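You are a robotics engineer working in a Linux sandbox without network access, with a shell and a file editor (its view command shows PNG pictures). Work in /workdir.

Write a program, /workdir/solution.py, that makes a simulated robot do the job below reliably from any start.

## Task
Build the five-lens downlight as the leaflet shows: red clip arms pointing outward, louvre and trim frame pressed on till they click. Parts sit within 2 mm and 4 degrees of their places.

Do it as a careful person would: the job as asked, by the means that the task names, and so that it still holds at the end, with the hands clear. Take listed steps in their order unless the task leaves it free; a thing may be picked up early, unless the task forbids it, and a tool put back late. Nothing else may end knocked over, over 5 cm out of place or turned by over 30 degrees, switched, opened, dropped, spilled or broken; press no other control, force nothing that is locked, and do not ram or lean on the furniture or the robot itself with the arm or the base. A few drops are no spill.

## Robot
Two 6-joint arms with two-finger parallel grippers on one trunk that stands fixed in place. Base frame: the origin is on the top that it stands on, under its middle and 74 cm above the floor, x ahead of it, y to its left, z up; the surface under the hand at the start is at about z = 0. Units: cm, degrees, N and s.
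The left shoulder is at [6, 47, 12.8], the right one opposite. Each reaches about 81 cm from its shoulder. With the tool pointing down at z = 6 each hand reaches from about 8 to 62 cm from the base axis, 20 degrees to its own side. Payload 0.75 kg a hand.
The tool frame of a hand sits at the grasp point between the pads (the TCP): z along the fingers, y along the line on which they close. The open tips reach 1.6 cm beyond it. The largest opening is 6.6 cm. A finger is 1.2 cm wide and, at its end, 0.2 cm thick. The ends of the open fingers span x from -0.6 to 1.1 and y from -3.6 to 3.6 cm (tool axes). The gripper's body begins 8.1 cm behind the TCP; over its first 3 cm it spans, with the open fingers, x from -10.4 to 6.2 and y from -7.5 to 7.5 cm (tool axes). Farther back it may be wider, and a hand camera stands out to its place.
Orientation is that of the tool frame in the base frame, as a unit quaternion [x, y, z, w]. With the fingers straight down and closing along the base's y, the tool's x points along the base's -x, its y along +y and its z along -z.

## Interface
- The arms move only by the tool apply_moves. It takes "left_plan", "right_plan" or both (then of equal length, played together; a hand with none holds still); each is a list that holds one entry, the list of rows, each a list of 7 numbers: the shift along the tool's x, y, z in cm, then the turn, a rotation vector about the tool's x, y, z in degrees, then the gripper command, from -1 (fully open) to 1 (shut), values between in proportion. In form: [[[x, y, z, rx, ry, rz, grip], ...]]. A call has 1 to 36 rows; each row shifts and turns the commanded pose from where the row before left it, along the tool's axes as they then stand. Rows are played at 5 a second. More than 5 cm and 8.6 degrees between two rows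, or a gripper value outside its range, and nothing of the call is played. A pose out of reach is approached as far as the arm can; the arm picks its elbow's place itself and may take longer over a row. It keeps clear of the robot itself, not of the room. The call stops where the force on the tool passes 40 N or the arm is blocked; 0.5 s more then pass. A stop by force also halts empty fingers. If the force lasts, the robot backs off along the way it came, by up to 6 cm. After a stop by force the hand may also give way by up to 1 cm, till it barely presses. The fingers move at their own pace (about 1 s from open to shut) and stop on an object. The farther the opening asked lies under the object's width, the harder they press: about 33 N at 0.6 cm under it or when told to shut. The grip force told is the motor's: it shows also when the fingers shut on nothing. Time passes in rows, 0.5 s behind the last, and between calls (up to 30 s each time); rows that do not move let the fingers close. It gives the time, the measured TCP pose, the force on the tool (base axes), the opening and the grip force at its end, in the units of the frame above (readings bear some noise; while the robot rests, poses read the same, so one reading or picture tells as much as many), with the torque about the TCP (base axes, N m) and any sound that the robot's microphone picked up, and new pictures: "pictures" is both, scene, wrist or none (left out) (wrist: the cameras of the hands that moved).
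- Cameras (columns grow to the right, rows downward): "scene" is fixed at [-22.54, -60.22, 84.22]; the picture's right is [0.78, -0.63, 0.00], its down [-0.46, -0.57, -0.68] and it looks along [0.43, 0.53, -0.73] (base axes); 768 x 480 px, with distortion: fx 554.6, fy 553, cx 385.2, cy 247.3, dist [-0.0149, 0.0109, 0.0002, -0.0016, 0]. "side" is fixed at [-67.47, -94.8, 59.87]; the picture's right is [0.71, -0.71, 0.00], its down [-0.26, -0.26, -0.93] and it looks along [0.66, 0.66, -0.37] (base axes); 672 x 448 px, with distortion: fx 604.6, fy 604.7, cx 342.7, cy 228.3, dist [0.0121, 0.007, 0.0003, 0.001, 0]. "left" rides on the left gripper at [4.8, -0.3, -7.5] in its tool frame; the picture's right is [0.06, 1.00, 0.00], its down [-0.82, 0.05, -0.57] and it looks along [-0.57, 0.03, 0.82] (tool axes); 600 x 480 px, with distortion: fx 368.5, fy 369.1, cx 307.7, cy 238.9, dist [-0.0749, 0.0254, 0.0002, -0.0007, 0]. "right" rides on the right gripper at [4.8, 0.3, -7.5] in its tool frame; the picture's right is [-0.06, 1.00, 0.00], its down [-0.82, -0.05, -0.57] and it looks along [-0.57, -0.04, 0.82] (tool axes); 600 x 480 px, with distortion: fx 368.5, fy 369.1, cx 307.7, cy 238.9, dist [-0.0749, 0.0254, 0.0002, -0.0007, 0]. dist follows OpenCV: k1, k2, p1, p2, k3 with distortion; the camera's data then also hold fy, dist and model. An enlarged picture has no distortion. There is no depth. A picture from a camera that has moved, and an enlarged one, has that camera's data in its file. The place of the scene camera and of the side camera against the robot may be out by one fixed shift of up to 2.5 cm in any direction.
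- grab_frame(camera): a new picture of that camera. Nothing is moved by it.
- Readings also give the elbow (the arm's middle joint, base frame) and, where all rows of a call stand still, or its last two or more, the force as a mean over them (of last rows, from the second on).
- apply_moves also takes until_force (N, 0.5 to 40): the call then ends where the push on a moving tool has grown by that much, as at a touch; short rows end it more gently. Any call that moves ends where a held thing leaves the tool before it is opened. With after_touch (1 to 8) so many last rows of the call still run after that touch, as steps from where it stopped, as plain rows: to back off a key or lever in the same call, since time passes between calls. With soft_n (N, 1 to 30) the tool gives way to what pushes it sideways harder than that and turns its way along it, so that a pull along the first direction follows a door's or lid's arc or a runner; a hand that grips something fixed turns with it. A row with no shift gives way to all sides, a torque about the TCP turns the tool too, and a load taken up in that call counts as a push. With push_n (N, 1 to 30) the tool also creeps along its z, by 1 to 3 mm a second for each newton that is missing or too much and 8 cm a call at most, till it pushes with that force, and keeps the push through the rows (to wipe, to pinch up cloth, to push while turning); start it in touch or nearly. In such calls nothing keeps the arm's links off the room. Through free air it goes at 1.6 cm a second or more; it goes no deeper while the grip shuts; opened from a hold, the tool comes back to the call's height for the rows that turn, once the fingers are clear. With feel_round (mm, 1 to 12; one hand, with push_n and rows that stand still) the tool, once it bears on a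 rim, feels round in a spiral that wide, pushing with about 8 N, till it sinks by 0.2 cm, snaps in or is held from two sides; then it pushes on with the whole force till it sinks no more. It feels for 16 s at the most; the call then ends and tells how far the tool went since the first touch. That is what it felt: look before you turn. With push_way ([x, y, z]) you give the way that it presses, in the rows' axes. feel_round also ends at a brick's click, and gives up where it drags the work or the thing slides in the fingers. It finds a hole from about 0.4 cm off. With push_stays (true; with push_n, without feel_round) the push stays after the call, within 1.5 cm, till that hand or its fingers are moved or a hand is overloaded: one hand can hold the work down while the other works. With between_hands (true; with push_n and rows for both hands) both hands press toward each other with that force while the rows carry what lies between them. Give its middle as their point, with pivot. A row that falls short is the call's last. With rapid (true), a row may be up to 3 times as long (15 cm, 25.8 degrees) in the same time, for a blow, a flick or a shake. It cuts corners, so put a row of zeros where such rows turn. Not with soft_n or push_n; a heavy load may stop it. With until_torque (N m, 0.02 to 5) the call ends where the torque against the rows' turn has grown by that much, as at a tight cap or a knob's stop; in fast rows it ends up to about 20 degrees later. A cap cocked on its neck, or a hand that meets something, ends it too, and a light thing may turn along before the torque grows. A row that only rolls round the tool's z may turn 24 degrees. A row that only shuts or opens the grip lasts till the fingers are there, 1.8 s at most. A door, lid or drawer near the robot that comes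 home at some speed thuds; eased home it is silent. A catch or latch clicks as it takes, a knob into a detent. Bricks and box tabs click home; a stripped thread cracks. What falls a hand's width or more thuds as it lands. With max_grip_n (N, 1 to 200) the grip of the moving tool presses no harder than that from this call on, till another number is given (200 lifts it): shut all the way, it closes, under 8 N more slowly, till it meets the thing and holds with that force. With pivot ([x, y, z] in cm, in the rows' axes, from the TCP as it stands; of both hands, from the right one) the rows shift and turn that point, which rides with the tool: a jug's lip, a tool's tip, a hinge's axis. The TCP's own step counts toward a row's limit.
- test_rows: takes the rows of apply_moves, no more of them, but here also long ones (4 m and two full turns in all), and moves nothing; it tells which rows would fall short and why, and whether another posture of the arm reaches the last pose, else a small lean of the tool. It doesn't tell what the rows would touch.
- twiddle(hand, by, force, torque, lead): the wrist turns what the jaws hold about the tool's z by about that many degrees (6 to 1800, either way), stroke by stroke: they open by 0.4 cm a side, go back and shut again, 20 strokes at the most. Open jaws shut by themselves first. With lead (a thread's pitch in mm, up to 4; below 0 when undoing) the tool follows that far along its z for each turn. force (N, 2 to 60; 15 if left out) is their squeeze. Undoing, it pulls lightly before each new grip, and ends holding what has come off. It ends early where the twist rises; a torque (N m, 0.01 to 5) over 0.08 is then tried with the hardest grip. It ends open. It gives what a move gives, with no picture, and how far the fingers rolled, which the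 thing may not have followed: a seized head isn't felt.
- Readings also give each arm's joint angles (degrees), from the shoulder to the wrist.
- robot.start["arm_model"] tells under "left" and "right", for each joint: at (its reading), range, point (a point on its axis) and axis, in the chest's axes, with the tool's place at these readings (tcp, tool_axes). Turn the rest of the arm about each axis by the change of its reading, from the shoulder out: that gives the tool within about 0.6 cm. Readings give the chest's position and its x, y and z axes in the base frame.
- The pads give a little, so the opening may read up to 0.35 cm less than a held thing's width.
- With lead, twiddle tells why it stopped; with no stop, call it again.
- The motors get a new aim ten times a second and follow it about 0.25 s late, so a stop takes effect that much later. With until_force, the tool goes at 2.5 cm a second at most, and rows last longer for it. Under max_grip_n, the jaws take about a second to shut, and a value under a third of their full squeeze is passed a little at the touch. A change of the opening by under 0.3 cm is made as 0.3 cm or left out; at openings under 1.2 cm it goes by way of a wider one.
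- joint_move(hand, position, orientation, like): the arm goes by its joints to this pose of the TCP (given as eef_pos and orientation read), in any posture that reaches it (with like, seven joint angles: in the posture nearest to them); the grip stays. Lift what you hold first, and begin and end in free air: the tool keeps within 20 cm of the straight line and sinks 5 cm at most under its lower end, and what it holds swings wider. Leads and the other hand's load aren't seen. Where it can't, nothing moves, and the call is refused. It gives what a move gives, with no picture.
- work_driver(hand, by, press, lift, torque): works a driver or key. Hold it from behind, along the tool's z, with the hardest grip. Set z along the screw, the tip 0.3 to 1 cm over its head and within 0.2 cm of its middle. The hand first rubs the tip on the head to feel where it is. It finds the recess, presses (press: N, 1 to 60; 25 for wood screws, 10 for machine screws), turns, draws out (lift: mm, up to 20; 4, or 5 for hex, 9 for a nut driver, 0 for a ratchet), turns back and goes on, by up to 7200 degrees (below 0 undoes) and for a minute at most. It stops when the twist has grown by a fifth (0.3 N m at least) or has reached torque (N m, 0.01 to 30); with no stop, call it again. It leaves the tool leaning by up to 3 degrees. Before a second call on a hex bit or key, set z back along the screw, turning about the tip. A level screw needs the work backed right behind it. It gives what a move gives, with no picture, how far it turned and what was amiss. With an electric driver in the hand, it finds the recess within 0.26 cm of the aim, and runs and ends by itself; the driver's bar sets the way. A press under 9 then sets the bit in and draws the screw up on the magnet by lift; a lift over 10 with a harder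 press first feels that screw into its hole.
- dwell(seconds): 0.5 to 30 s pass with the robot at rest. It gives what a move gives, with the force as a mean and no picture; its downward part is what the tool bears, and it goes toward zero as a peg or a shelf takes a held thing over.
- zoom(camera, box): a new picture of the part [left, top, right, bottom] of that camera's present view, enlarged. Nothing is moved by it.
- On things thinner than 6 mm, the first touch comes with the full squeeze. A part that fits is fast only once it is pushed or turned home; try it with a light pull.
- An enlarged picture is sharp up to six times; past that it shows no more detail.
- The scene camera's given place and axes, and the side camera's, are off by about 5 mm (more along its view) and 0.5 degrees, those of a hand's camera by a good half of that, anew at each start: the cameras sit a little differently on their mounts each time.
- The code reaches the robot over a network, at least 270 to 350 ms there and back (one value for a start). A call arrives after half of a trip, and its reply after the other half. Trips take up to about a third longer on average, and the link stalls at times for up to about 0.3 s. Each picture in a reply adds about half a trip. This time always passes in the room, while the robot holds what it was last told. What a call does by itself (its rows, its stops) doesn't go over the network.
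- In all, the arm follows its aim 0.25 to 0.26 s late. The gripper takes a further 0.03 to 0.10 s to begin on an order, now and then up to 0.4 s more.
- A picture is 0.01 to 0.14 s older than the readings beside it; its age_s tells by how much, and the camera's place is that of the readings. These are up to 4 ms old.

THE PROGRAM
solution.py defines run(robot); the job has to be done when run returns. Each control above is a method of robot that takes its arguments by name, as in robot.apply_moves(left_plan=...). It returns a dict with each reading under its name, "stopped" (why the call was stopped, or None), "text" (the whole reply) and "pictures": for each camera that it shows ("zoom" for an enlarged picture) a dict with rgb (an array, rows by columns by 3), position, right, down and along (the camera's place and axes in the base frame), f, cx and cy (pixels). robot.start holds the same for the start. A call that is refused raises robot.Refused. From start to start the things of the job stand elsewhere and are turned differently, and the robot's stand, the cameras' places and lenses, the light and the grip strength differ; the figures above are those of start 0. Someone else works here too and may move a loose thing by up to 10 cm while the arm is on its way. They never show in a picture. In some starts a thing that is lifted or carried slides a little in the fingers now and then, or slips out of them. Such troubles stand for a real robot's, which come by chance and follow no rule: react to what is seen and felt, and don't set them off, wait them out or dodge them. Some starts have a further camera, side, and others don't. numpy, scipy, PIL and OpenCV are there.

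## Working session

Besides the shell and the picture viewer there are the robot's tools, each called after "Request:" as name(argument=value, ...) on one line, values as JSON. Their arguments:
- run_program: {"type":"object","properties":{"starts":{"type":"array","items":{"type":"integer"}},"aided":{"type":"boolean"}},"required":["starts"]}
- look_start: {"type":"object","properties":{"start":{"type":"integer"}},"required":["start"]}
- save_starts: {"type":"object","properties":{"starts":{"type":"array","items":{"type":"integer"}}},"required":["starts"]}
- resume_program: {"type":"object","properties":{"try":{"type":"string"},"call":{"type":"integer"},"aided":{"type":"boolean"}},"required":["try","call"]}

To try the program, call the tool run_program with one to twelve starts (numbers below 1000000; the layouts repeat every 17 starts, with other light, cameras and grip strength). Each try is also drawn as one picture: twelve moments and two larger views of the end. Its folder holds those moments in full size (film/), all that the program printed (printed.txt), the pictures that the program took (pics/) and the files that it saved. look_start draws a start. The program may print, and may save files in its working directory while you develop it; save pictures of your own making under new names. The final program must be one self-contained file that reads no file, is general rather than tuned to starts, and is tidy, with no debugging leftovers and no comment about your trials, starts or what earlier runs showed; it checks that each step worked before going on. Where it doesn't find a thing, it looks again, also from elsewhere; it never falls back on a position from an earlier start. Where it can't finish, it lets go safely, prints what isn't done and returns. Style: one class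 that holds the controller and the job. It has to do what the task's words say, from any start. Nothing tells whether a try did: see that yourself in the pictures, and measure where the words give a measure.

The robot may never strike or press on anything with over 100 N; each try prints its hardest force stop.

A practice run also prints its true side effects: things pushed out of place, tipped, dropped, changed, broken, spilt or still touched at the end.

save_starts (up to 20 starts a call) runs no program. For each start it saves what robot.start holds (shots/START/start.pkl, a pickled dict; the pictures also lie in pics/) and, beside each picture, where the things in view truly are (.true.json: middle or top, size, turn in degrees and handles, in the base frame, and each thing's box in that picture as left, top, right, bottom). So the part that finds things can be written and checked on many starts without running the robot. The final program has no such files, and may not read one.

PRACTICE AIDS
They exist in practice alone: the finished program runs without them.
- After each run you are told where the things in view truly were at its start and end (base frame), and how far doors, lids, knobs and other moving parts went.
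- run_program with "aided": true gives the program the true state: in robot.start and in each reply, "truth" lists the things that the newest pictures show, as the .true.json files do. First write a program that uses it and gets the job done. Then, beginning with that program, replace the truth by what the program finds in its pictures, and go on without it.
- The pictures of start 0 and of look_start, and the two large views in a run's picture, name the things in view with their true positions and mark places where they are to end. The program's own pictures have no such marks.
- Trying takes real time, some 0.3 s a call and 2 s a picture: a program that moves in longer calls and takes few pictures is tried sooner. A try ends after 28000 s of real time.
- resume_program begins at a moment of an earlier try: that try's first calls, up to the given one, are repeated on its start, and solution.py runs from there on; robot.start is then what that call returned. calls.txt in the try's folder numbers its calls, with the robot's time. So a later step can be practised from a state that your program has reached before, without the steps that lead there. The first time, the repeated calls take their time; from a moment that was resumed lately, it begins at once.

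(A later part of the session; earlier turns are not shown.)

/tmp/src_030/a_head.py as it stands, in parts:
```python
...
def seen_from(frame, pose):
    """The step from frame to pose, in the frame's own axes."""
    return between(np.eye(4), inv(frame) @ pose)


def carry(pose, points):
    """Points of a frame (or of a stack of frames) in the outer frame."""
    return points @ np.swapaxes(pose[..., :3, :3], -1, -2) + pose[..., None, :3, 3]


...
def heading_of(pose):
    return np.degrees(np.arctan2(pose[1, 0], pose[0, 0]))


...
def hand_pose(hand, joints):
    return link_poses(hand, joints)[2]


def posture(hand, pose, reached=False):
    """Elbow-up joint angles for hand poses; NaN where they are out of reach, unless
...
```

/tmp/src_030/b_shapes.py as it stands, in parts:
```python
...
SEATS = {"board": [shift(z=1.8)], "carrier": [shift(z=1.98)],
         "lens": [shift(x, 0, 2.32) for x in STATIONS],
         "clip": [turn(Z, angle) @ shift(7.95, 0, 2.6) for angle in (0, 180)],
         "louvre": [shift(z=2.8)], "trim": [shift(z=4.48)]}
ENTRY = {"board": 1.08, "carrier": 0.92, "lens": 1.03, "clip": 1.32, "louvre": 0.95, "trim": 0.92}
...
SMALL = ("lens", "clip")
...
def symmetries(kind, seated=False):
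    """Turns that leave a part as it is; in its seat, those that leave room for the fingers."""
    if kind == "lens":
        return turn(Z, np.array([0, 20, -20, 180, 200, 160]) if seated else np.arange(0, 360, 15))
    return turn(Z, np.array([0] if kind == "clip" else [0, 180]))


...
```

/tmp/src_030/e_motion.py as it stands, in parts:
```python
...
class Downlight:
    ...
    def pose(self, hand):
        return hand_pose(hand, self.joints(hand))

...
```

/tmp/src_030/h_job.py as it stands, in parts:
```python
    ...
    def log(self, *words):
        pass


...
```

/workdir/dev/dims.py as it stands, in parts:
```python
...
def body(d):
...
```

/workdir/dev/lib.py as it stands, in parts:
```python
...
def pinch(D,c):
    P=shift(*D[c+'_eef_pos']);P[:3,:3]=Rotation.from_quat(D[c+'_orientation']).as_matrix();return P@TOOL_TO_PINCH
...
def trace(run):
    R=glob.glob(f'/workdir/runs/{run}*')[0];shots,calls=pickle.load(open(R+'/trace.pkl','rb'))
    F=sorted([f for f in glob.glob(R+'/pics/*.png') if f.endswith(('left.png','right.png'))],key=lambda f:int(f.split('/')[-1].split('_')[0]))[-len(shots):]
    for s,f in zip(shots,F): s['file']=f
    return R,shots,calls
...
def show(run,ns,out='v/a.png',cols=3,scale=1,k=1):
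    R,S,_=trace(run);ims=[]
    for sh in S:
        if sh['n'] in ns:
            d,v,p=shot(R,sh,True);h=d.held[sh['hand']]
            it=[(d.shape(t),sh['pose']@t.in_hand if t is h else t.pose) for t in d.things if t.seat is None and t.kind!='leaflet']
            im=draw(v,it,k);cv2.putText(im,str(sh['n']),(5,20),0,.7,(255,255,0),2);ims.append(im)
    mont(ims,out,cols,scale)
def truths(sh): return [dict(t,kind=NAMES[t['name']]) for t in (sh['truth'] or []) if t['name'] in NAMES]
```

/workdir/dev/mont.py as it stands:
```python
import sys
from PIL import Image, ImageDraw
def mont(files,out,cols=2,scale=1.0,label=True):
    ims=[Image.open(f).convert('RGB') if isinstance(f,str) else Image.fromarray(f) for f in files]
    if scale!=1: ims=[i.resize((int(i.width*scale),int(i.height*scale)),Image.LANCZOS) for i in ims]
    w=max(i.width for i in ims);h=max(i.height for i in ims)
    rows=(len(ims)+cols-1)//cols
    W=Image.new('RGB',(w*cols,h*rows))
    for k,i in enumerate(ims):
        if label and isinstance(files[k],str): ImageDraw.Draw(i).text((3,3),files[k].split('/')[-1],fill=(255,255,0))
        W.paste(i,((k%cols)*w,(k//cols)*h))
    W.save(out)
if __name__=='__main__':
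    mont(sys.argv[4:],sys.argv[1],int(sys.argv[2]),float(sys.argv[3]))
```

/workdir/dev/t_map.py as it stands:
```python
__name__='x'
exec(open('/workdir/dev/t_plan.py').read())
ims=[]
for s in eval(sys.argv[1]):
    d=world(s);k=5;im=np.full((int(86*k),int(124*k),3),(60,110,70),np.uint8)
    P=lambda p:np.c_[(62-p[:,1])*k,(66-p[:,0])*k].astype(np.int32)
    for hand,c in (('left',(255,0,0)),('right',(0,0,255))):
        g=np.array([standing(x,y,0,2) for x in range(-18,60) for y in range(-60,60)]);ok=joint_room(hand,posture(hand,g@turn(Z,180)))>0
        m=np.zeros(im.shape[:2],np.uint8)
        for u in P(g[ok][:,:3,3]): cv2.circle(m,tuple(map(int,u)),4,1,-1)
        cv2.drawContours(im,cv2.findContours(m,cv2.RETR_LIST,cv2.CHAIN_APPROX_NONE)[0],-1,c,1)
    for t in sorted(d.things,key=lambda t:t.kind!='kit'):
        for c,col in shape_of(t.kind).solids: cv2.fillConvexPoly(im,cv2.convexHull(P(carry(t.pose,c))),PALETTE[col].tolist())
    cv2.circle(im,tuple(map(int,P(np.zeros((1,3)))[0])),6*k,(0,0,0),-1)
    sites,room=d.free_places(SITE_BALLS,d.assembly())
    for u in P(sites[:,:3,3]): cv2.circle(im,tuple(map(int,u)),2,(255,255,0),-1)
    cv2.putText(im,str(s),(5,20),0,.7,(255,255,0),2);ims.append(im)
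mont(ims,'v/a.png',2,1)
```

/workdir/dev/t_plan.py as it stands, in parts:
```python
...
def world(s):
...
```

```bash
cd /workdir && python3 -c "
exec(open('dev/lib.py').read())
show('030_start56',[222,230,407,413,417,431,633,640],cols=4,scale=.8)
R,S,C=trace('030_start56')
for c in C:
    if 416<c[0]<426 or 636<c[0]<647: print(c[0],c[1],*[c[2].get(('left' if c[0]<500 else 'right')+k) for k in('_eef_pos','_joint angles','_wrist_force')])
for s in S:
    if s['n'] in (407,431,633): print([(t['kind'],t['centre'],t['tilt'],t['yaw']) for t in truths(s) if t['kind'] in('lens','kit','clip')])
"; sed -n 188,230p runs/030_start56/log.txt | cut -c1-150
```

```text
417 apply_moves [17.07, 37.72, 2.42] [58.1, -6.5, 0.0, 146.9, -14.4, 64.5, 36.8] [3.1, -3.3, -1.9]
418 apply_moves [16.98, 37.85, 2.27] [58.1, -6.1, 0.0, 147.0, -14.4, 64.3, 36.2] [1.5, -2.5, 7.2]
419 apply_moves [16.99, 37.81, 2.27] [58.5, -5.4, 0.0, 146.6, -14.6, 64.8, 36.3] [-5.5, 5.4, 8.0]
420 apply_moves [16.98, 37.8, 2.26] [58.5, -5.4, 0.0, 146.6, -14.6, 64.9, 36.3] [-7.1, 6.1, 11.7]
421 apply_moves [16.97, 37.8, 2.27] [58.5, -5.3, 0.0, 146.6, -14.6, 64.9, 36.6] [-8.1, 5.6, 15.6]
422 apply_moves [16.95, 37.8, 2.25] [58.6, -5.5, 0.0, 146.8, -14.6, 64.7, 36.9] [-7.6, -3.7, 30.0]
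423 apply_moves [16.96, 37.82, 2.28] [58.7, -5.6, 0.0, 146.8, -14.7, 64.7, 37.0] [0.0, -0.8, 6.4]
424 apply_moves [16.99, 37.81, 11.04] [58.8, -19.9, 0.0, 138.5, -13.4, 86.4, 31.2] [-1.1, -0.4, -5.0]
425 joint_move [16.97, 37.79, 11.02] [58.7, -19.8, 0.0, 138.5, -13.3, 86.4, 31.2] [0.3, -1.3, 2.9]
637 apply_moves [9.11, 18.23, 2.26] [75.4, 52.3, 0.0, 62.5, 63.8, 48.2, -94.3] [1.3, 5.7, -4.1]
638 apply_moves [9.35, 18.15, 2.29] [75.2, 52.3, 0.0, 62.6, 63.9, 48.4, -93.7] [1.5, 10.2, -4.9]
639 apply_moves [9.2, 18.05, 2.08] [75.3, 52.3, 0.0, 62.9, 63.6, 48.3, -93.1] [2.3, 9.0, -4.6]
640 apply_moves [9.19, 18.05, 2.1] [75.4, 52.2, 0.0, 62.9, 63.6, 48.3, -93.1] [1.9, 8.8, -4.9]
641 apply_moves [8.71, 18.42, 2.05] [76.2, 52.2, 0.0, 62.8, 63.1, 46.7, -92.1] [-1.2, -5.6, -1.2]
642 apply_moves [8.93, 18.44, 1.87] [76.2, 52.2, 0.0, 62.8, 62.3, 46.0, -91.6] [2.8, 10.7, -3.0]
643 apply_moves [8.91, 18.37, 1.65] [76.4, 52.2, 0.0, 62.9, 61.1, 45.8, -90.8] [3.2, 11.2, -5.8]
644 apply_moves [8.94, 18.73, 2.34] [76.5, 51.9, 0.0, 62.3, 61.2, 45.6, -91.2] [3.6, 14.0, -5.4]
645 apply_moves [8.82, 18.7, 2.34] [76.6, 51.9, 0.0, 62.3, 61.0, 45.6, -91.3] [2.8, 9.0, -3.1]
646 apply_moves [8.96, 18.84, 11.09] [76.6, 44.9, 0.0, 58.2, 52.8, 51.0, -78.5] [0.5, 0.8, -3.5]
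[('lens', [17.3, 38.6, 0.9], 60, -76.0), ('lens', [32.2, 2.7, 3.1], 0, -110.0), ('lens', [28.1, -4.3, 3.1], 0, -145.0), ('lens', [33.4, 5.1, 3.1], 0, -56.0), ('lens', [29.4, -1.9, 3.1], 0, -165.0), ('clip', [42.3, 30.0, 0.3], 31, 99.0), ('clip', [9.6, 18.1, 0.3], 31, -49.0), ('kit', [26.5, 29.2, 1.0], 0, -90.0)]
[('lens', [30.8, 0.4, 3.1], 0, -1.0), ('lens', [32.1, 2.8, 3.1], 0, -120.0), ('lens', [28.2, -4.3, 3.1], 0, -145.0), ('lens', [33.4, 5.1, 3.1], 0, -56.0), ('lens', [29.4, -2.0, 3.1], 0, -164.0), ('clip', [35.4, 8.6, 2.0], 3, 60.0), ('clip', [9.6, 18.1, 0.3], 31, -49.0), ('kit', [26.5, 29.2, 1.0], 0, -90.0)]
450 960s == add lens
453 969s inspect 0.68
453 969s judge lens 0.22 1.0 [-0.02 -0.07  0.08  0.07 -0.02 -0.  ]
453 969s    wedged 0.51 0.26 0.13 0.11
453 969s    stray 0.51 [ -0.04   0.92   0.59  29.52  29.22 -86.49]
456 974s inspect 0.68
456 974s judge lens 0.25 1.0 [-0.02 -0.09  0.09  0.08 -0.02 -0.  ]
456 974s    wedged 0.5 0.38 0.11 0.13
456 974s    stray 0.5 [ -0.01   0.79   0.8   31.38  33.07 -85.36]
456 974s fetch lens left 107.9 [17.81 38.95  0.16]
459 983s   track lens 0.63 [ 0.08 -0.16 -0.    0.19 -0.28  2.  ]
467 1006s grasp [  0.41   0.21   1.07  21.75 -59.09  12.56]
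471 1015s   track lens 0.84 [-0.06 -0.02  0.01 -0.12  0.09  2.  ]
473 1018s   track lens 0.79 [-0.04 -0.   -0.   -0.11  0.08  2.01]
484 1033s     refit 0.32 [ 0.11  0.01  0.07 -0.    0.   -0.  ]
484 1033s   hold 0.16 0.32 [ 0.11  0.01  0.07 -0.    0.   -0.  ]
484 1033s in hand [  0.18  -0.01   1.17   0.   -60.2   -0.  ] 2.25
487 1044s     refit 0.39 [-0.06 -0.14 -0.03 -0.01 -0.   -0.  ]
487 1044s   hold 0.31 0.31 [-0.  0. -0. -0. -0. -0.]
501 1080s inspect 0.68
501 1080s judge lens 0.26 1.0 [-0.   -0.08  0.08  0.07 -0.01 -0.  ]
501 1080s    wedged 0.49 0.24 0.1 0.14
501 1080s    stray 0.49 [ -0.02   0.91   0.6   29.57  29.55 -86.41]
504 1086s inspect 0.68
504 1086s judge lens 0.23 1.0 [-0.01 -0.1   0.09  0.09 -0.03 -0.  ]
504 1086s    wedged 0.5 0.39 0.1 0.13
504 1086s    stray 0.5 [ -0.01   0.77   0.82  31.5   33.41 -85.24]
504 1086s fetch lens left 4.7 [24.97  8.85  0.56]
507 1093s   track lens 0.75 [-0.03 -0.23 -0.35 -0.01  0.    0.  ]
508 1093s grasp [  0.09   0.     0.8    0.   -10.     0.  ]
511 1106s   track lens 0.79 [-0.01 -0.05  0.   -0.01  0.03  2.01]
514 1110s   track lens 0.57 [-0.02  0.01 -0.08  0.04  0.03  1.98]
522 1121s     refit 0.32 [ 0.03  0.05 -0.01  0.    0.    0.  ]
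522 1121s   hold 0.24 0.32 [ 0.03  0.05 -0.01  0.    0.    0.  ]
522 1121s in hand [ 0.14 -0.05  0.71 -0.   -9.97 -0.  ] 2.21
525 1131s     refit 0.39 [ 0.01  0.   -0.    0.01 -0.    0.  ]
525 1131s   hold 0.39 0.39 [ 0.  0. -0. -0.  0. -0.]
525 1131s   track body 0.75 [ 0.18  0.21  0.05  0.32 -0.69  0.08]
527 1134s     refit 0.42 [ 0.01  0.01 -0.    0.01 -0.   -0.  ]
527 1134s   hold 0.39 0.39 [ 0.  0. -0. -0.  0. -0.]
527 1134s   track body 0.75 [-0.02 -0.   -0.01  0.09  0.08  0.22]
529 1138s     refit 0.44 [ 0.01  0.01 -0.    0.   -0.   -0.  ]
529 1138s   hold 0.41 0.41 [ 0.  0. -0. -0.  0. -0.]
```

View /workdir/v/a.png

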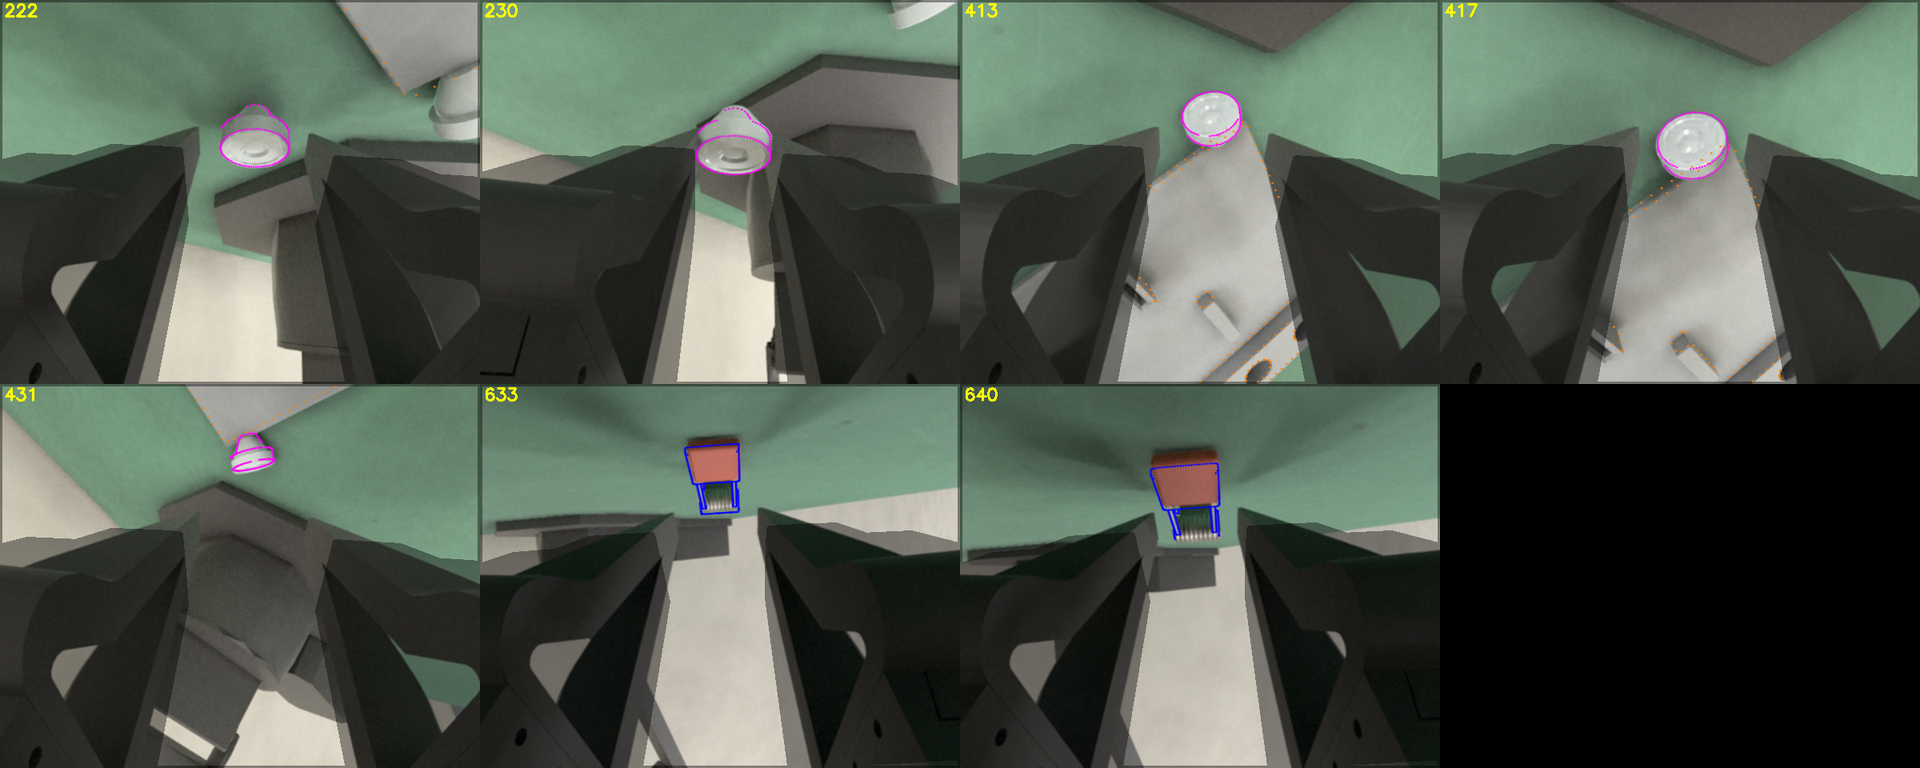

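```bash
cd /workdir && cat > /tmp/t3.py <<'E'
exec(open('dev/lib.py').read())
def path(run,a,b):
    R,S,C=trace(run);sh=[s for s in S if s['n']==a][0];h=sh['hand'];C={c[0]:c for c in C}
    q0=posture(h,pinch(C[a][2],h));off=posture(h,sh['pose'])-q0
    part=[t for t in sh['things'] if t['held']][0];body=[t for t in sh['things'] if t['kind']=='body'][0]
    k=part['kind'];P=sh['pose']@part['in_hand'];seat=min((body['pose']@s@y for s in SEATS[k] for y in symmetries(k,True)),key=lambda s:norm((s-P)[:3]))
    print(run,k,h,'q',q0, 'heading',round(heading_of(seat)),'hand',sh['pose'][:3,3])
    for n in range(a-5,b+1):
        c=C[n];q=posture(h,pinch(c[2],h))+off
        print(n,seen_from(seat,hand_pose(h,q)@part['in_hand']),'lag',c[3][h]-q,c[2][h+'_wrist_force'])
    for n in (a,b):
        T=truths([s for s in S if s['n']==n][0]);B=[t for t in T if t['kind']=='body'];Q=[t for t in T if t['kind']==k]
        if B and Q:
            Q=min(Q,key=lambda t:norm(np.subtract(t['centre'],P[:3,3])));print('true',n,(np.subtract(Q['centre'],B[0]['centre']))@seat[:3,:3],Q['tilt'],Q['yaw']-B[0]['yaw'])
path('030_start54',150,156);path('030_start54',499,504);path('030_start11',660,666);path('030_start11',687,695);path('030_start50',158,165);path('030_start50',185,192)
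E
python3 /tmp/t3.py
```

```text
030_start54 carrier left q [-64.62  19.63   9.41  10.16  58.78 109.93] heading 1 hand [27.98  9.08  3.53]
145 [ 0.02 -4.13  2.7   0.35 -0.11 -0.22] lag [-0.03 -0.17 -1.1  -0.08 -0.01 -0.01] [-3.3, 8.7, -0.3]
146 [ 0.01 -0.02  2.82  0.58  0.2   0.02] lag [ -2.24   6.24 -11.06  -0.07   3.49  -1.44] [3.1, -9.0, -1.6]
147 [-0.02  0.12  1.45  0.    0.21  0.09] lag [ 0.43 -2.29 -1.72 -0.12  2.51  0.94] [0.8, -1.4, 2.6]
148 [ 0.04  0.05  1.31 -0.27 -0.01  0.52] lag [ 0.51 -0.24 -0.05 -0.07 -0.14  0.46] [-0.7, 3.5, 1.0]
149 [-0.04 -0.02  1.33 -0.23 -0.12  0.07] lag [ 0.21 -0.19 -0.74 -0.19 -0.25  0.29] [-1.0, 2.9, -1.1]
150 [-0.07 -0.06  1.34 -0.35 -0.12  0.06] lag [ 0.09 -0.72 -0.84 -0.13 -0.12  0.74] [-0.9, 3.4, -1.5]
151 [-0.15  0.34  0.79  0.13  0.1  -0.14] lag [-0.05 -0.87 -1.78 -0.17  0.47  0.53] [-0.4, -2.0, 5.0]
152 [-0.11  0.28  0.76 -0.13 -0.12  0.19] lag [ 0.66 -0.01 -0.71 -0.35  0.54  1.18] [-4.9, 6.2, 9.9]
153 [-0.07  0.26  0.76 -0.24 -0.12  0.18] lag [ 0.65  0.4  -0.98 -0.31 -0.19  0.34] [-0.8, -1.9, 15.5]
154 [-0.06  0.26  0.76 -0.36 -0.12  0.17] lag [ 0.65  0.72  0.11 -0.29 -0.37  0.28] [-1.4, -0.6, 18.4]
155 [-0.09  0.47  0.76  0.38 -0.02 -0.35] lag [ 0.71  0.94  0.34 -0.46 -1.37 -0.29] [-4.3, 4.7, 3.7]
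156 [-0.08  0.48  0.75  0.38 -0.02 -0.35] lag [ 0.55  0.01 -0.74 -0.4   0.14  0.49] [-3.8, 3.4, 2.7]
true 150 [ 0.   -0.08  2.6 ] 0 -180.0
true 156 [-0.09  0.42  2.1 ] 1 -180.0
030_start54 clip left q [-51.8   31.08 -11.31  -0.71  73.82 128.07] heading 0 hand [35.95  9.01  3.86]
494 [ 0.08  0.02  1.93 -0.07 -0.41 -0.08] lag [ 0.55 -1.59 -2.09 -0.09  2.51  0.6 ] [0.2, -1.4, 3.3]
495 [-0.23  0.17  1.55  0.51  0.4   0.15] lag [ 0.68 -0.22 -1.19 -0.06  0.14  0.74] [-3.6, 6.3, 0.4]
496 [ 0.3  -0.17  2.07 -0.4  -0.19  0.04] lag [-0.34 -0.2   0.06  0.02  0.13 -0.4 ] [-3.2, 1.7, -2.4]
497 [ 0.3  -0.14  2.08 -0.29 -0.18  0.04] lag [ 0.41 -1.4  -1.   -0.05 -0.19  0.42] [1.6, -2.5, 0.9]
498 [ 0.02 -0.    1.84  0.17  0.28  0.15] lag [-0.06 -0.81 -0.84  0.01 -0.11  0.35] [2.0, -2.0, 2.4]
499 [-0.    0.01  1.82  0.17  0.28  0.15] lag [-0.2  -0.18 -0.62 -0.02  0.19  0.14] [2.7, -1.7, 1.9]
500 [-0.06 -0.    1.47  0.28  0.29  0.15] lag [-0.11 -0.43 -0.9  -0.09  0.63  0.25] [2.1, -0.2, 7.3]
501 [-0.05 -0.01  1.48  0.28  0.28 -0.31] lag [-0.11 -0.03 -0.54 -0.09  0.31  0.4 ] [-1.1, 0.9, 8.9]
502 [-0.04 -0.03  1.47  0.16  0.28 -0.19] lag [ 0.47  0.25 -0.34  0.01  0.11  0.67] [-0.7, 0.2, 11.4]
503 [-0.1   0.04  1.47  0.39  0.4  -0.31] lag [ 0.49  0.46 -0.14 -0.05 -0.43  0.61] [-2.0, 2.4, 4.2]
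504 [-0.1   0.03  1.46  0.39  0.4  -0.31] lag [-0.11 -0.04 -0.55 -0.07  0.17  0.39] [2.4, -0.3, 6.7]
true 499 [ 9.3  -0.25  2.41] 1 180.0
true 504 [ 9.2  -0.15  2.01] 1 179.0
030_start11 trim right q [ 53.24  39.61 -30.59   8.4   75.28 143.05] heading 90 hand [37.41  0.18  6.2 ]
655 [0.3  0.21 2.81 0.55 0.35 0.37] lag [ -5.44  12.04 -24.25   1.08  10.74  -3.87] [11.3, 13.7, -0.1]
656 [0.06 0.07 2.93 0.26 0.68 0.02] lag [ 0.32 -1.8  -0.85  0.39 -0.09  0.07] [9.6, 14.0, -0.4]
657 [-0.13 -0.06  1.51  0.26  0.04 -0.28] lag [-0.07 -1.66 -4.25 -0.2   3.75  0.75] [9.7, 13.2, 0.6]
658 [-0.21  0.    1.31  0.24  0.21  0.05] lag [-0.23 -1.97 -1.    0.22  0.14  0.01] [-2.0, -2.7, -1.9]
659 [-0.01 -0.04  1.33 -0.09 -0.27  0.03] lag [ 0.27 -1.04 -1.24  0.2   0.67 -0.19] [-1.8, -4.2, -2.4]
660 [ 0.01 -0.04  1.36 -0.09 -0.27  0.03] lag [ 0.37 -1.03 -1.8   0.23  0.34  0.37] [-1.6, -3.4, -2.0]
661 [-0.02  0.05  1.14 -0.08 -0.12 -0.05] lag [ 0.28 -1.05 -2.18  0.33  0.63  0.22] [3.4, 3.6, 3.1]
662 [-0.11  0.12  0.92  0.01  0.12 -0.12] lag [ 0.32 -0.5  -1.47  0.4   0.62  0.19] [-4.1, -7.4, 0.6]
663 [-0.12  0.13  0.92  0.    0.13 -0.04] lag [ 0.34 -0.25 -1.17  0.37  0.36 -0.01] [-5.6, -7.8, 2.7]
664 [-0.06  0.03  0.92 -0.31 -0.04 -0.14] lag [ 0.34  0.06 -0.98  0.51  0.29 -0.41] [3.8, 2.4, 8.7]
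665 [-0.1   0.17  0.92 -0.    0.13  0.04] lag [ 0.34  0.22 -0.72  0.32 -0.31 -0.27] [-4.7, -6.4, -0.1]
666 [-0.12  0.18  0.92 -0.    0.13  0.04] lag [ 0.31 -0.2  -1.27  0.37  0.41  0.05] [-3.4, -7.4, -0.4]
true 660 [0.05 0.12 5.1 ] 1 181.0
true 666 [-0.16  0.31  4.6 ] 0 181.0
030_start11 trim right q [ 54.02  42.6  -36.22   8.25  77.89 144.24] heading 90 hand [37.47  1.53  6.3 ]
682 [ 0.02 -0.12  1.45 -0.18 -0.27 -0.23] lag [ 0.37 -0.13 -2.07  0.31  0.68  0.21] [-1.7, -2.6, 0.4]
683 [ 0.04  0.03  1.45 -0.05 -0.11  0.19] lag [ 0.35 -0.2  -1.9   0.28  0.36 -0.09] [-3.5, -5.2, -1.7]
684 [ 0.03  0.13  1.43  0.27 -0.11  0.13] lag [ 0.45 -0.41 -1.71  0.04  0.34 -0.25] [-3.2, -3.5, -0.8]
685 [ 0.03 -0.12  1.47  0.04 -0.35 -0.05] lag [-0.04 -0.46 -1.6   0.07  0.63  0.39] [-2.0, -2.7, -0.7]
686 [-0.05 -0.06  1.44  0.14 -0.11 -0.2 ] lag [-0.19 -0.4  -1.72  0.15  0.37  0.17] [0.8, -0.4, 0.0]
687 [-0.05 -0.05  1.43  0.14 -0.11 -0.2 ] lag [ 0.47 -0.56 -1.55  0.15  0.55  0.21] [0.7, -0.1, -0.8]
688 [-0.18  0.1   0.97  0.43  0.38  0.31] lag [ 0.43 -0.79 -1.95  0.14  0.57  0.7 ] [-2.6, -4.5, 0.8]
689 [-0.18  0.05  0.83  0.38  0.45 -0.02] lag [ 0.52 -0.28 -1.4   0.26  0.52 -0.18] [-0.8, -3.4, 3.9]
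690 [-0.14  0.02  0.39  0.37  0.62  0.07] lag [ 0.54 -0.41 -1.19  0.34  0.3   0.43] [-3.4, -6.1, 2.9]
691 [ 0.17 -0.01  0.39  0.12 -0.11 -0.03] lag [ 0.56 -0.11 -1.24  0.1   0.66  0.39] [0.5, -0.9, 5.8]
692 [ 0.19 -0.01  0.37  0.05 -0.2  -0.12] lag [ 0.6   0.36 -1.28  0.15  0.45  0.39] [4.5, 3.4, 13.1]
693 [ 0.2  -0.01  0.38  0.05 -0.2  -0.12] lag [ 0.61  0.54 -1.04  0.13  0.22  0.35] [-5.4, -10.0, 8.0]
694 [ 0.2   0.01  0.38  0.07 -0.2  -0.28] lag [ 0.61  0.78 -0.96  0.11  0.06  0.14] [-2.9, -6.0, 2.5]
695 [ 0.2   0.01  0.38  0.07 -0.2  -0.28] lag [ 0.51 -0.03 -1.43  0.12  0.9   0.12] [-2.1, -4.9, 2.1]
true 687 [1.33 0.09 5.09] 0 181.0
true 695 [1.53 0.07 4.09] 4 181.0
030_start50 board left q [ -68.56   41.54  -27.71   -1.68   76.4  -162.78] heading -85 hand [25.28 -3.03  2.62]
153 [-0.14  0.05  3.17 -0.03 -0.14 -0.  ] lag [-4.68 -3.72  3.58  0.03 -2.3  -4.92] [-5.8, 13.9, -2.4]
154 [ 0.08 -0.15  1.63  0.14  0.17  0.05] lag [ 0.51 -1.7  -1.98 -0.28  1.96  0.64] [1.3, -1.6, 3.6]
155 [-0.04 -0.07  1.48 -0.02  0.34 -0.03] lag [-0.32 -0.46 -0.43 -0.1   0.08 -0.22] [0.2, -0.3, 1.8]
156 [-0.05 -0.05  1.44 -0.02  0.34 -0.04] lag [ 0.23 -0.48 -0.45 -0.07  0.2   0.21] [-4.1, 10.0, -2.0]
157 [-0.02 -0.01  1.54 -0.1   0.27 -0.03] lag [ 0.21 -0.63 -0.92  0.05 -0.01  0.13] [-3.6, 7.0, -1.8]
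158 [-0.01  0.    1.56 -0.1   0.27 -0.03] lag [ 0.24 -1.15 -1.    0.05 -0.09  0.12] [-2.9, 6.4, -2.5]
159 [-0.08  0.05  1.16  0.06  0.42 -0.04] lag [ 0.25 -1.35 -1.42 -0.16  0.43  0.17] [-0.4, -1.9, 2.3]
160 [-0.1  -0.    0.79  0.15  0.49  0.03] lag [ 0.22 -0.43 -0.85 -0.26  0.66  0.25] [-2.4, 9.0, 2.4]
161 [-0.11 -0.01  0.78  0.16  0.66  0.04] lag [-0.34 -0.29 -0.29 -0.34  0.07 -0.15] [2.5, -3.4, 10.0]
162 [-0.11 -0.    0.78  0.16  0.66  0.11] lag [-0.38 -0.06  0.08 -0.35 -0.37 -0.07] [2.5, -2.7, 12.6]
163 [-0.1  -0.    0.77  0.15  0.49  0.11] lag [-0.4   0.25  0.04 -0.3  -0.37 -0.11] [1.2, -1.9, 15.5]
164 [-0.11 -0.01  0.79  0.16  0.66  0.11] lag [-0.37  0.38  0.39 -0.35 -0.88 -0.06] [-3.0, 8.6, 2.3]
165 [-0.11 -0.02  0.79  0.16  0.66  0.11] lag [-0.33 -0.28 -0.3  -0.34  0.06 -0.07] [-1.1, 8.0, 2.8]
true 158 [-0.08 -0.    2.1 ] 1 -180.0
true 165 [-0.09  0.    1.3 ] 2 -180.0
030_start50 board left q [ -68.54   39.49  -23.49   -2.11   72.13 -163.19] heading -85 hand [25.1  -2.92  2.4 ]
180 [-0.16 -0.06  1.6  -0.02  0.41 -0.04] lag [-0.19 -1.62 -0.82  0.04 -0.56 -0.09] [-0.3, 3.2, -3.2]
181 [ 0.15  0.05  1.87  0.19 -0.33 -0.04] lag [-0.27 -1.61 -0.08  0.06 -0.1  -0.25] [-3.4, 8.8, -1.2]
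182 [ 0.16  0.09  1.57  0.27 -0.25 -0.04] lag [-0.18 -1.16 -1.13 -0.05 -0.05 -0.26] [0.7, -1.4, 2.7]
183 [ 0.04 -0.01  1.46  0.12  0.08 -0.04] lag [-0.19 -0.47 -0.33 -0.   -0.2  -0.3 ] [3.9, -7.2, 0.6]
184 [-0.09 -0.06  1.38  0.14  0.4   0.44] lag [-0.34 -1.2  -0.42 -0.14 -0.03  0.16] [5.9, -11.5, -1.0]
185 [-0.1  -0.08  1.33  0.05  0.32  0.44] lag [-0.21 -1.6  -0.68 -0.02  0.29  0.07] [5.1, -12.2, -1.0]
186 [-0.14 -0.1   1.07  0.05  0.32  0.19] lag [-0.2  -1.67 -1.07 -0.01  0.74 -0.18] [0.1, -2.0, 4.3]
187 [-0.08 -0.06  0.81  0.29  0.23  0.03] lag [ 0.08 -0.28 -0.71 -0.19  0.81  0.3 ] [1.2, -1.5, 5.9]
188 [-0.08 -0.05  0.79  0.29  0.23  0.03] lag [ 0.28 -0.03 -0.5  -0.17  0.31  0.52] [-1.4, -1.4, 10.0]
189 [-0.08 -0.05  0.78  0.29  0.23  0.02] lag [ 0.3   0.22 -0.14 -0.16 -0.1   0.57] [-0.1, -1.3, 13.3]
190 [-0.08 -0.05  0.78  0.28  0.07 -0.06] lag [ 0.27  0.55 -0.19 -0.1  -0.11  0.45] [-0.3, -1.5, 17.1]
191 [-0.07 -0.05  0.79  0.12  0.24 -0.06] lag [ 0.23  0.6   0.29  0.01 -0.74  0.39] [-4.2, 7.7, 3.7]
192 [-0.07 -0.05  0.79  0.12  0.24 -0.06] lag [ 0.23 -0.09 -0.39 -0.01  0.2   0.34] [-4.6, 7.2, 3.3]
true 185 [-0.1 -0.1  1.8] 1 -179.0
true 192 [-0.1 -0.1  1.3] 1 -180.0
```

```bash
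cd /workdir && cat > /tmp/t4.py <<'E'
exec(open('dev/lib.py').read())
import re
rows=[]
for run in sum([glob.glob(f'runs/{a}*') for a in sys.argv[1:]],[]):
    try: R,S,C=trace(run[5:])
    except Exception: continue
    C={c[0]:c for c in C};L=open(R+'/log.txt').read().split('\n');a=None
    for l in L:
        if ' entry ' in l: a=int(l.split()[0])
        if ' lowered ' in l:
            b=int(l.split()[0]);sh=[s for s in S if s['n']==a][0];h=sh['hand']
            off=posture(h,sh['pose'])-posture(h,pinch(C[a][2],h))
            part=[t for t in sh['things'] if t['held']][0];body=[t for t in sh['things'] if t['kind']=='body'][0]
            k=part['kind'];P=sh['pose']@part['in_hand'];seat=min((body['pose']@s@y for s in SEATS[k] for y in symmetries(k,True)),key=lambda s:norm((s-P)[:3]))
            E=np.array([seen_from(seat,hand_pose(h,posture(h,pinch(C[n][2],h))+off)@part['in_hand']) for n in range(a,b) if h+'_eef_pos' in C[n][2]])
            rows.append((k,E))
for grp in (('lens',),('board','carrier','louvre','trim','clip')):
    print(grp)
    for i in range(0,9):
        v=[(norm(E[i,:2]),E[i-1,2]-E[i,2]) for k,E in rows if k in grp and len(E)>i and E[i,2]>E[:,2].min()+.05]
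        if len(v)>3: v=np.array(v);print(i,len(v),'lat',np.percentile(v[:,0],[50,80,90,100]),'sunk',np.percentile(v[:,1],[0,10,50,90,100]))
    v=[]
    for k,E in rows:
        if k in grp:
            i=np.argmax(E[:,2]<ENTRY[k]+.05);v.append(norm(E[i,:2]))
    print('at entry',np.percentile(v,[50,80,90,95,100]))
E
python3 /tmp/t4.py 029 030
```

```text
('lens',)
0 77 lat [0.05 0.1  0.15 0.18] sunk [-1.22 -1.12 -0.99 -0.79 -0.63]
1 77 lat [0.12 0.23 0.26 0.38] sunk [-0.02  0.14  0.29  0.43  0.59]
2 69 lat [0.13 0.19 0.24 0.43] sunk [0.04 0.17 0.29 0.4  0.58]
3 44 lat [0.15 0.2  0.24 0.28] sunk [-0.13  0.14  0.32  0.41  0.45]
4 15 lat [0.13 0.2  0.23 0.28] sunk [-0.21 -0.13  0.18  0.35  0.58]
5 12 lat [0.11 0.14 0.18 0.24] sunk [-0.3  -0.2  -0.04  0.22  0.42]
6 7 lat [0.11 0.16 0.19 0.22] sunk [-0.14 -0.11  0.01  0.09  0.18]
at entry [0.15 0.24 0.27 0.3  0.43]
('board', 'carrier', 'louvre', 'trim', 'clip')
0 97 lat [0.05 0.09 0.12 0.23] sunk [-1.82 -1.71 -1.34 -0.86 -0.34]
1 94 lat [0.12 0.2  0.25 0.41] sunk [-0.05  0.2   0.34  0.5   0.66]
2 88 lat [0.12 0.18 0.23 0.44] sunk [0.04 0.16 0.32 0.46 0.66]
3 71 lat [0.09 0.18 0.23 0.39] sunk [0.   0.1  0.34 0.49 0.74]
4 49 lat [0.08 0.16 0.21 0.25] sunk [0.01 0.11 0.33 0.51 0.8 ]
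5 11 lat [0.04 0.1  0.15 0.17] sunk [0.04 0.05 0.24 0.37 0.41]
at entry [0.12 0.19 0.27 0.33 0.44]
```

```bash
cd /workdir && cat > /tmp/t5.py <<'E'
__name__='x'
exec(open('/workdir/dev/t_plan.py').read())
def s_of(p):
    a=np.radians(76);return np.max([(p[...,0]-6)*np.sin(a)+(sg*p[...,1]-47)*np.cos(a) for sg in (1,-1)],0)
for s in range(17):
    d=world(s);o=[]
    for t in d.things:
        if t.kind in('kit','leaflet'): continue
        L=0 if t.kind in SMALL else 5.8
        e=s_of(carry(t.pose,np.array([[L,0,0],[-L,0,0]]))).max()
        if e<-4: o.append('%s(%.0f,%.0f,%.0f°) %.1f'%(t.kind,*t.pose[:2,3],heading_of(t.pose),e))
    print(s,*o,sep=' | ')
E
python3 /tmp/t5.py; python3 dev/t_map.py "[2,14]"; ls shots/2/pics
```

```text
0 | carrier(-2,-24,152°) -8.2 | lens(8,22,-21°) -4.3 | lens(9,17,-97°) -4.2
1
2 | lens(8,1,128°) -9.7 | lens(-9,4,120°) -25.4 | louvre(-10,-12,-121°) -21.9
3 | clip(7,12,7°) -7.6
4 | louvre(3,-23,103°) -6.0
5 | lens(2,17,-9°) -11.3 | lens(8,11,147°) -6.7
6 | clip(4,12,163°) -10.7
7 | carrier(10,-7,69°) -4.8
8
9
10
11
12
13 | lens(9,2,5°) -7.8
14 | carrier(2,-16,18°) -6.5 | lens(8,18,-161°) -4.6 | clip(3,18,-83°) -9.9
15
16 | clip(13,-1,-40°) -4.4
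000_left.json
000_left.png
000_left.true.json
000_right.json
000_right.png
000_right.true.json
000_scene.json
000_scene.png
000_scene.true.json
000_side.json
000_side.png
000_side.true.json
```

View /workdir/v/a.png

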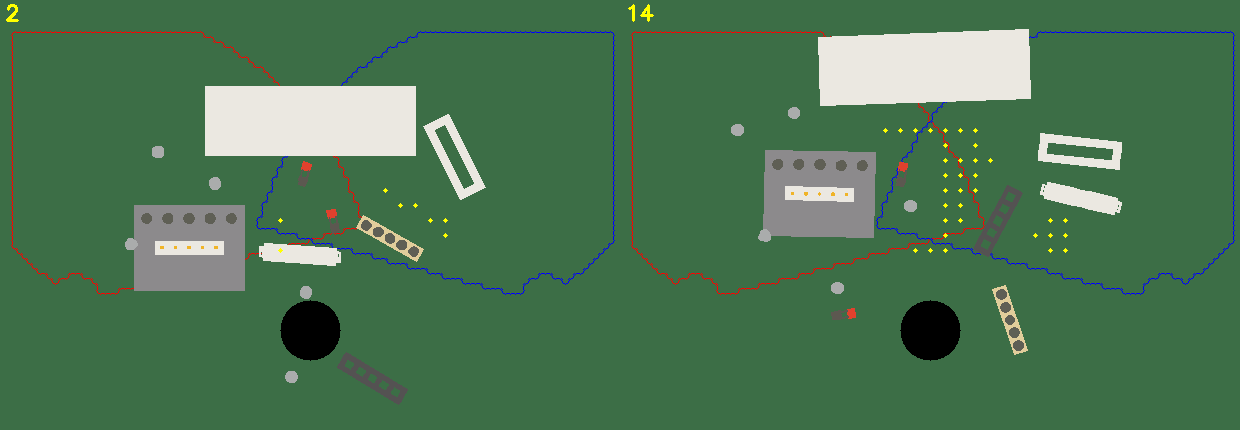

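View /workdir/shots/2/pics/000_scene.png

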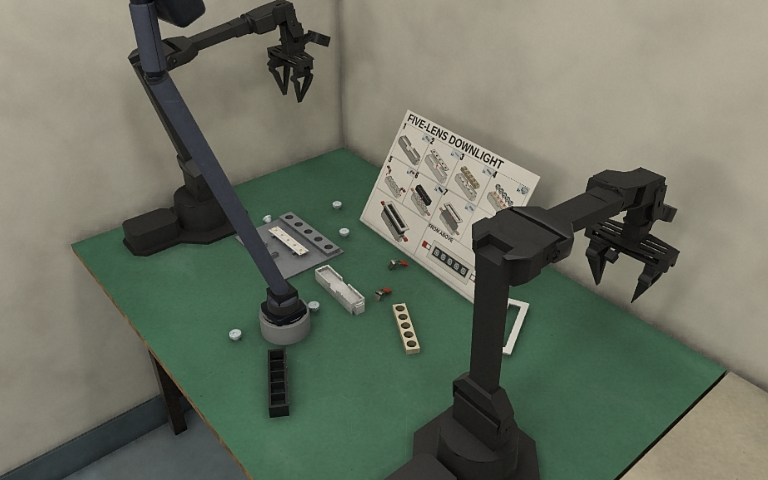

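```bash
cd /workdir && grep -n "bad waist" -B22 -A12 runs/014_start2/solution.py | cut -c1-220 | tail -n 48; python3 dev/t_plan.py "[2,14]"; python3 -c "
exec(open('dev/lib.py').read())
mont([np.array(Image.open('shots/2/pics/000_side.png').convert('RGB'))],'v/a.png',1,1.5)"
```

```text
639-        angles = np.array(list(product(range(0, 360, 15), (-5, 10, 25, 40))), float)
640-        slant = turn(Z, angles[:, 0]) @ turn(Y, angles[:, 1])
641-        poses = shift(*target) @ slant @ shift(z=distance) @ turn(Y, -27) @ shift(-4.4, 0, -9.15)
642-        joints = posture(hand, poses)
643-        room = self.arm_room(hand, joints, self.load_balls(hand), [self.held[hand]], floor=4.0)
644-        sight = carry(shift(*target) @ slant, np.array([[0, 0, z] for z in np.linspace(4, distance, 12)]))
645-        hidden = (norm(sight[:, :, None] - MAST_BALLS[:, :3], axis=-1) < MAST_BALLS[:, 3]).any((1, 2))
646-        cost = (np.abs(np.nan_to_num(joints) - self.joints(hand)).max(1) / 6 + np.abs(angles[:, 1] - 10)
647-                + 40 * hidden - 2 * np.minimum(room, 4))
648-        return [poses[i] for i in np.argsort(cost) if room[i] > 1]
649-
650-import pickle,re
651-np.set_printoptions(precision=1,suppress=True,linewidth=170)
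652-def run(robot):
653-    d=Downlight(robot);h='right'
654-    d.travel(h,standing(25,-35,200,22));start=posture(h,d.aim[h])
655-    def test(qs):
656-        try: t=robot.test_rows(right_plan=[d.rows(h,list(hand_pose(h,np.array(qs))))])['text']
657-        except robot.Refused as e: return 'REFUSED '+str(e)
658-        m=re.search(r'short: row ([\d, ]+)\((.*)',t)
659-        if not m: return t
660-        r=[int(x) for x in m[1].split(',')]
661:        return 'bad waist %s | %s'%([round(float(qs[k-1][0]),1) for k in (r[0],r[-1])],m[2][:150])+' n=%d'%len(r)
662-    for sign in(1,-1):
663-      for a2,a3 in((-75,50),(-60,45),(-45,40),(-30,30),(-15,20),(0,10),(15,-10),(30,-40),(45,-75),(60,-80))[::1 if sign>0 else 3]:
664-        q0=np.array([sign*68,a2,a3,0,70,0.])
665-        qs=list(np.linspace(start,q0,7)[1:])+[q0+[sign*w,0,0,0,0,0] for w in np.r_[np.arange(2,16,1.),np.arange(16,64,3.)]]
666-        print(sign,a2,a3,test(qs))
667-    for P in(standing(-9.7,-22,120,12),standing(-12,-35,120,15),standing(-18,-47,180,15),standing(3,-23,120,12),standing(-9.7,-12.5,120,10)):
668-        T=P@inv(TOOL_TO_PINCH)
669-        try:
670-            d.state=robot.joint_move(hand=h,position=list(map(float,T[:3,3])),orientation=list(map(float,Rotation.from_matrix(T[:3,:3]).as_quat())))
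671-            print('jm',posture(h,P),d.state['right_joint angles'],d.state['right_eef_pos'],d.state['stopped'])
672-        except robot.Refused as e: print('jm',posture(h,P),'REFUSED',e)
2 body [15.1  2. ] -94 -> [31. -3.] 90 8s ['clip']pick 7  boar l6 carr r1 lens l86 l0 l0 l11 linf clip r3 louv linf trim r43
14 body [ 26.3 -30.2] 77 -> [28. -3.] 165 9s []pick 0  boar l3 carr r50 lens l0 l0 l5 l11 r0 clip l43 l102 louv r0 trim r0
```

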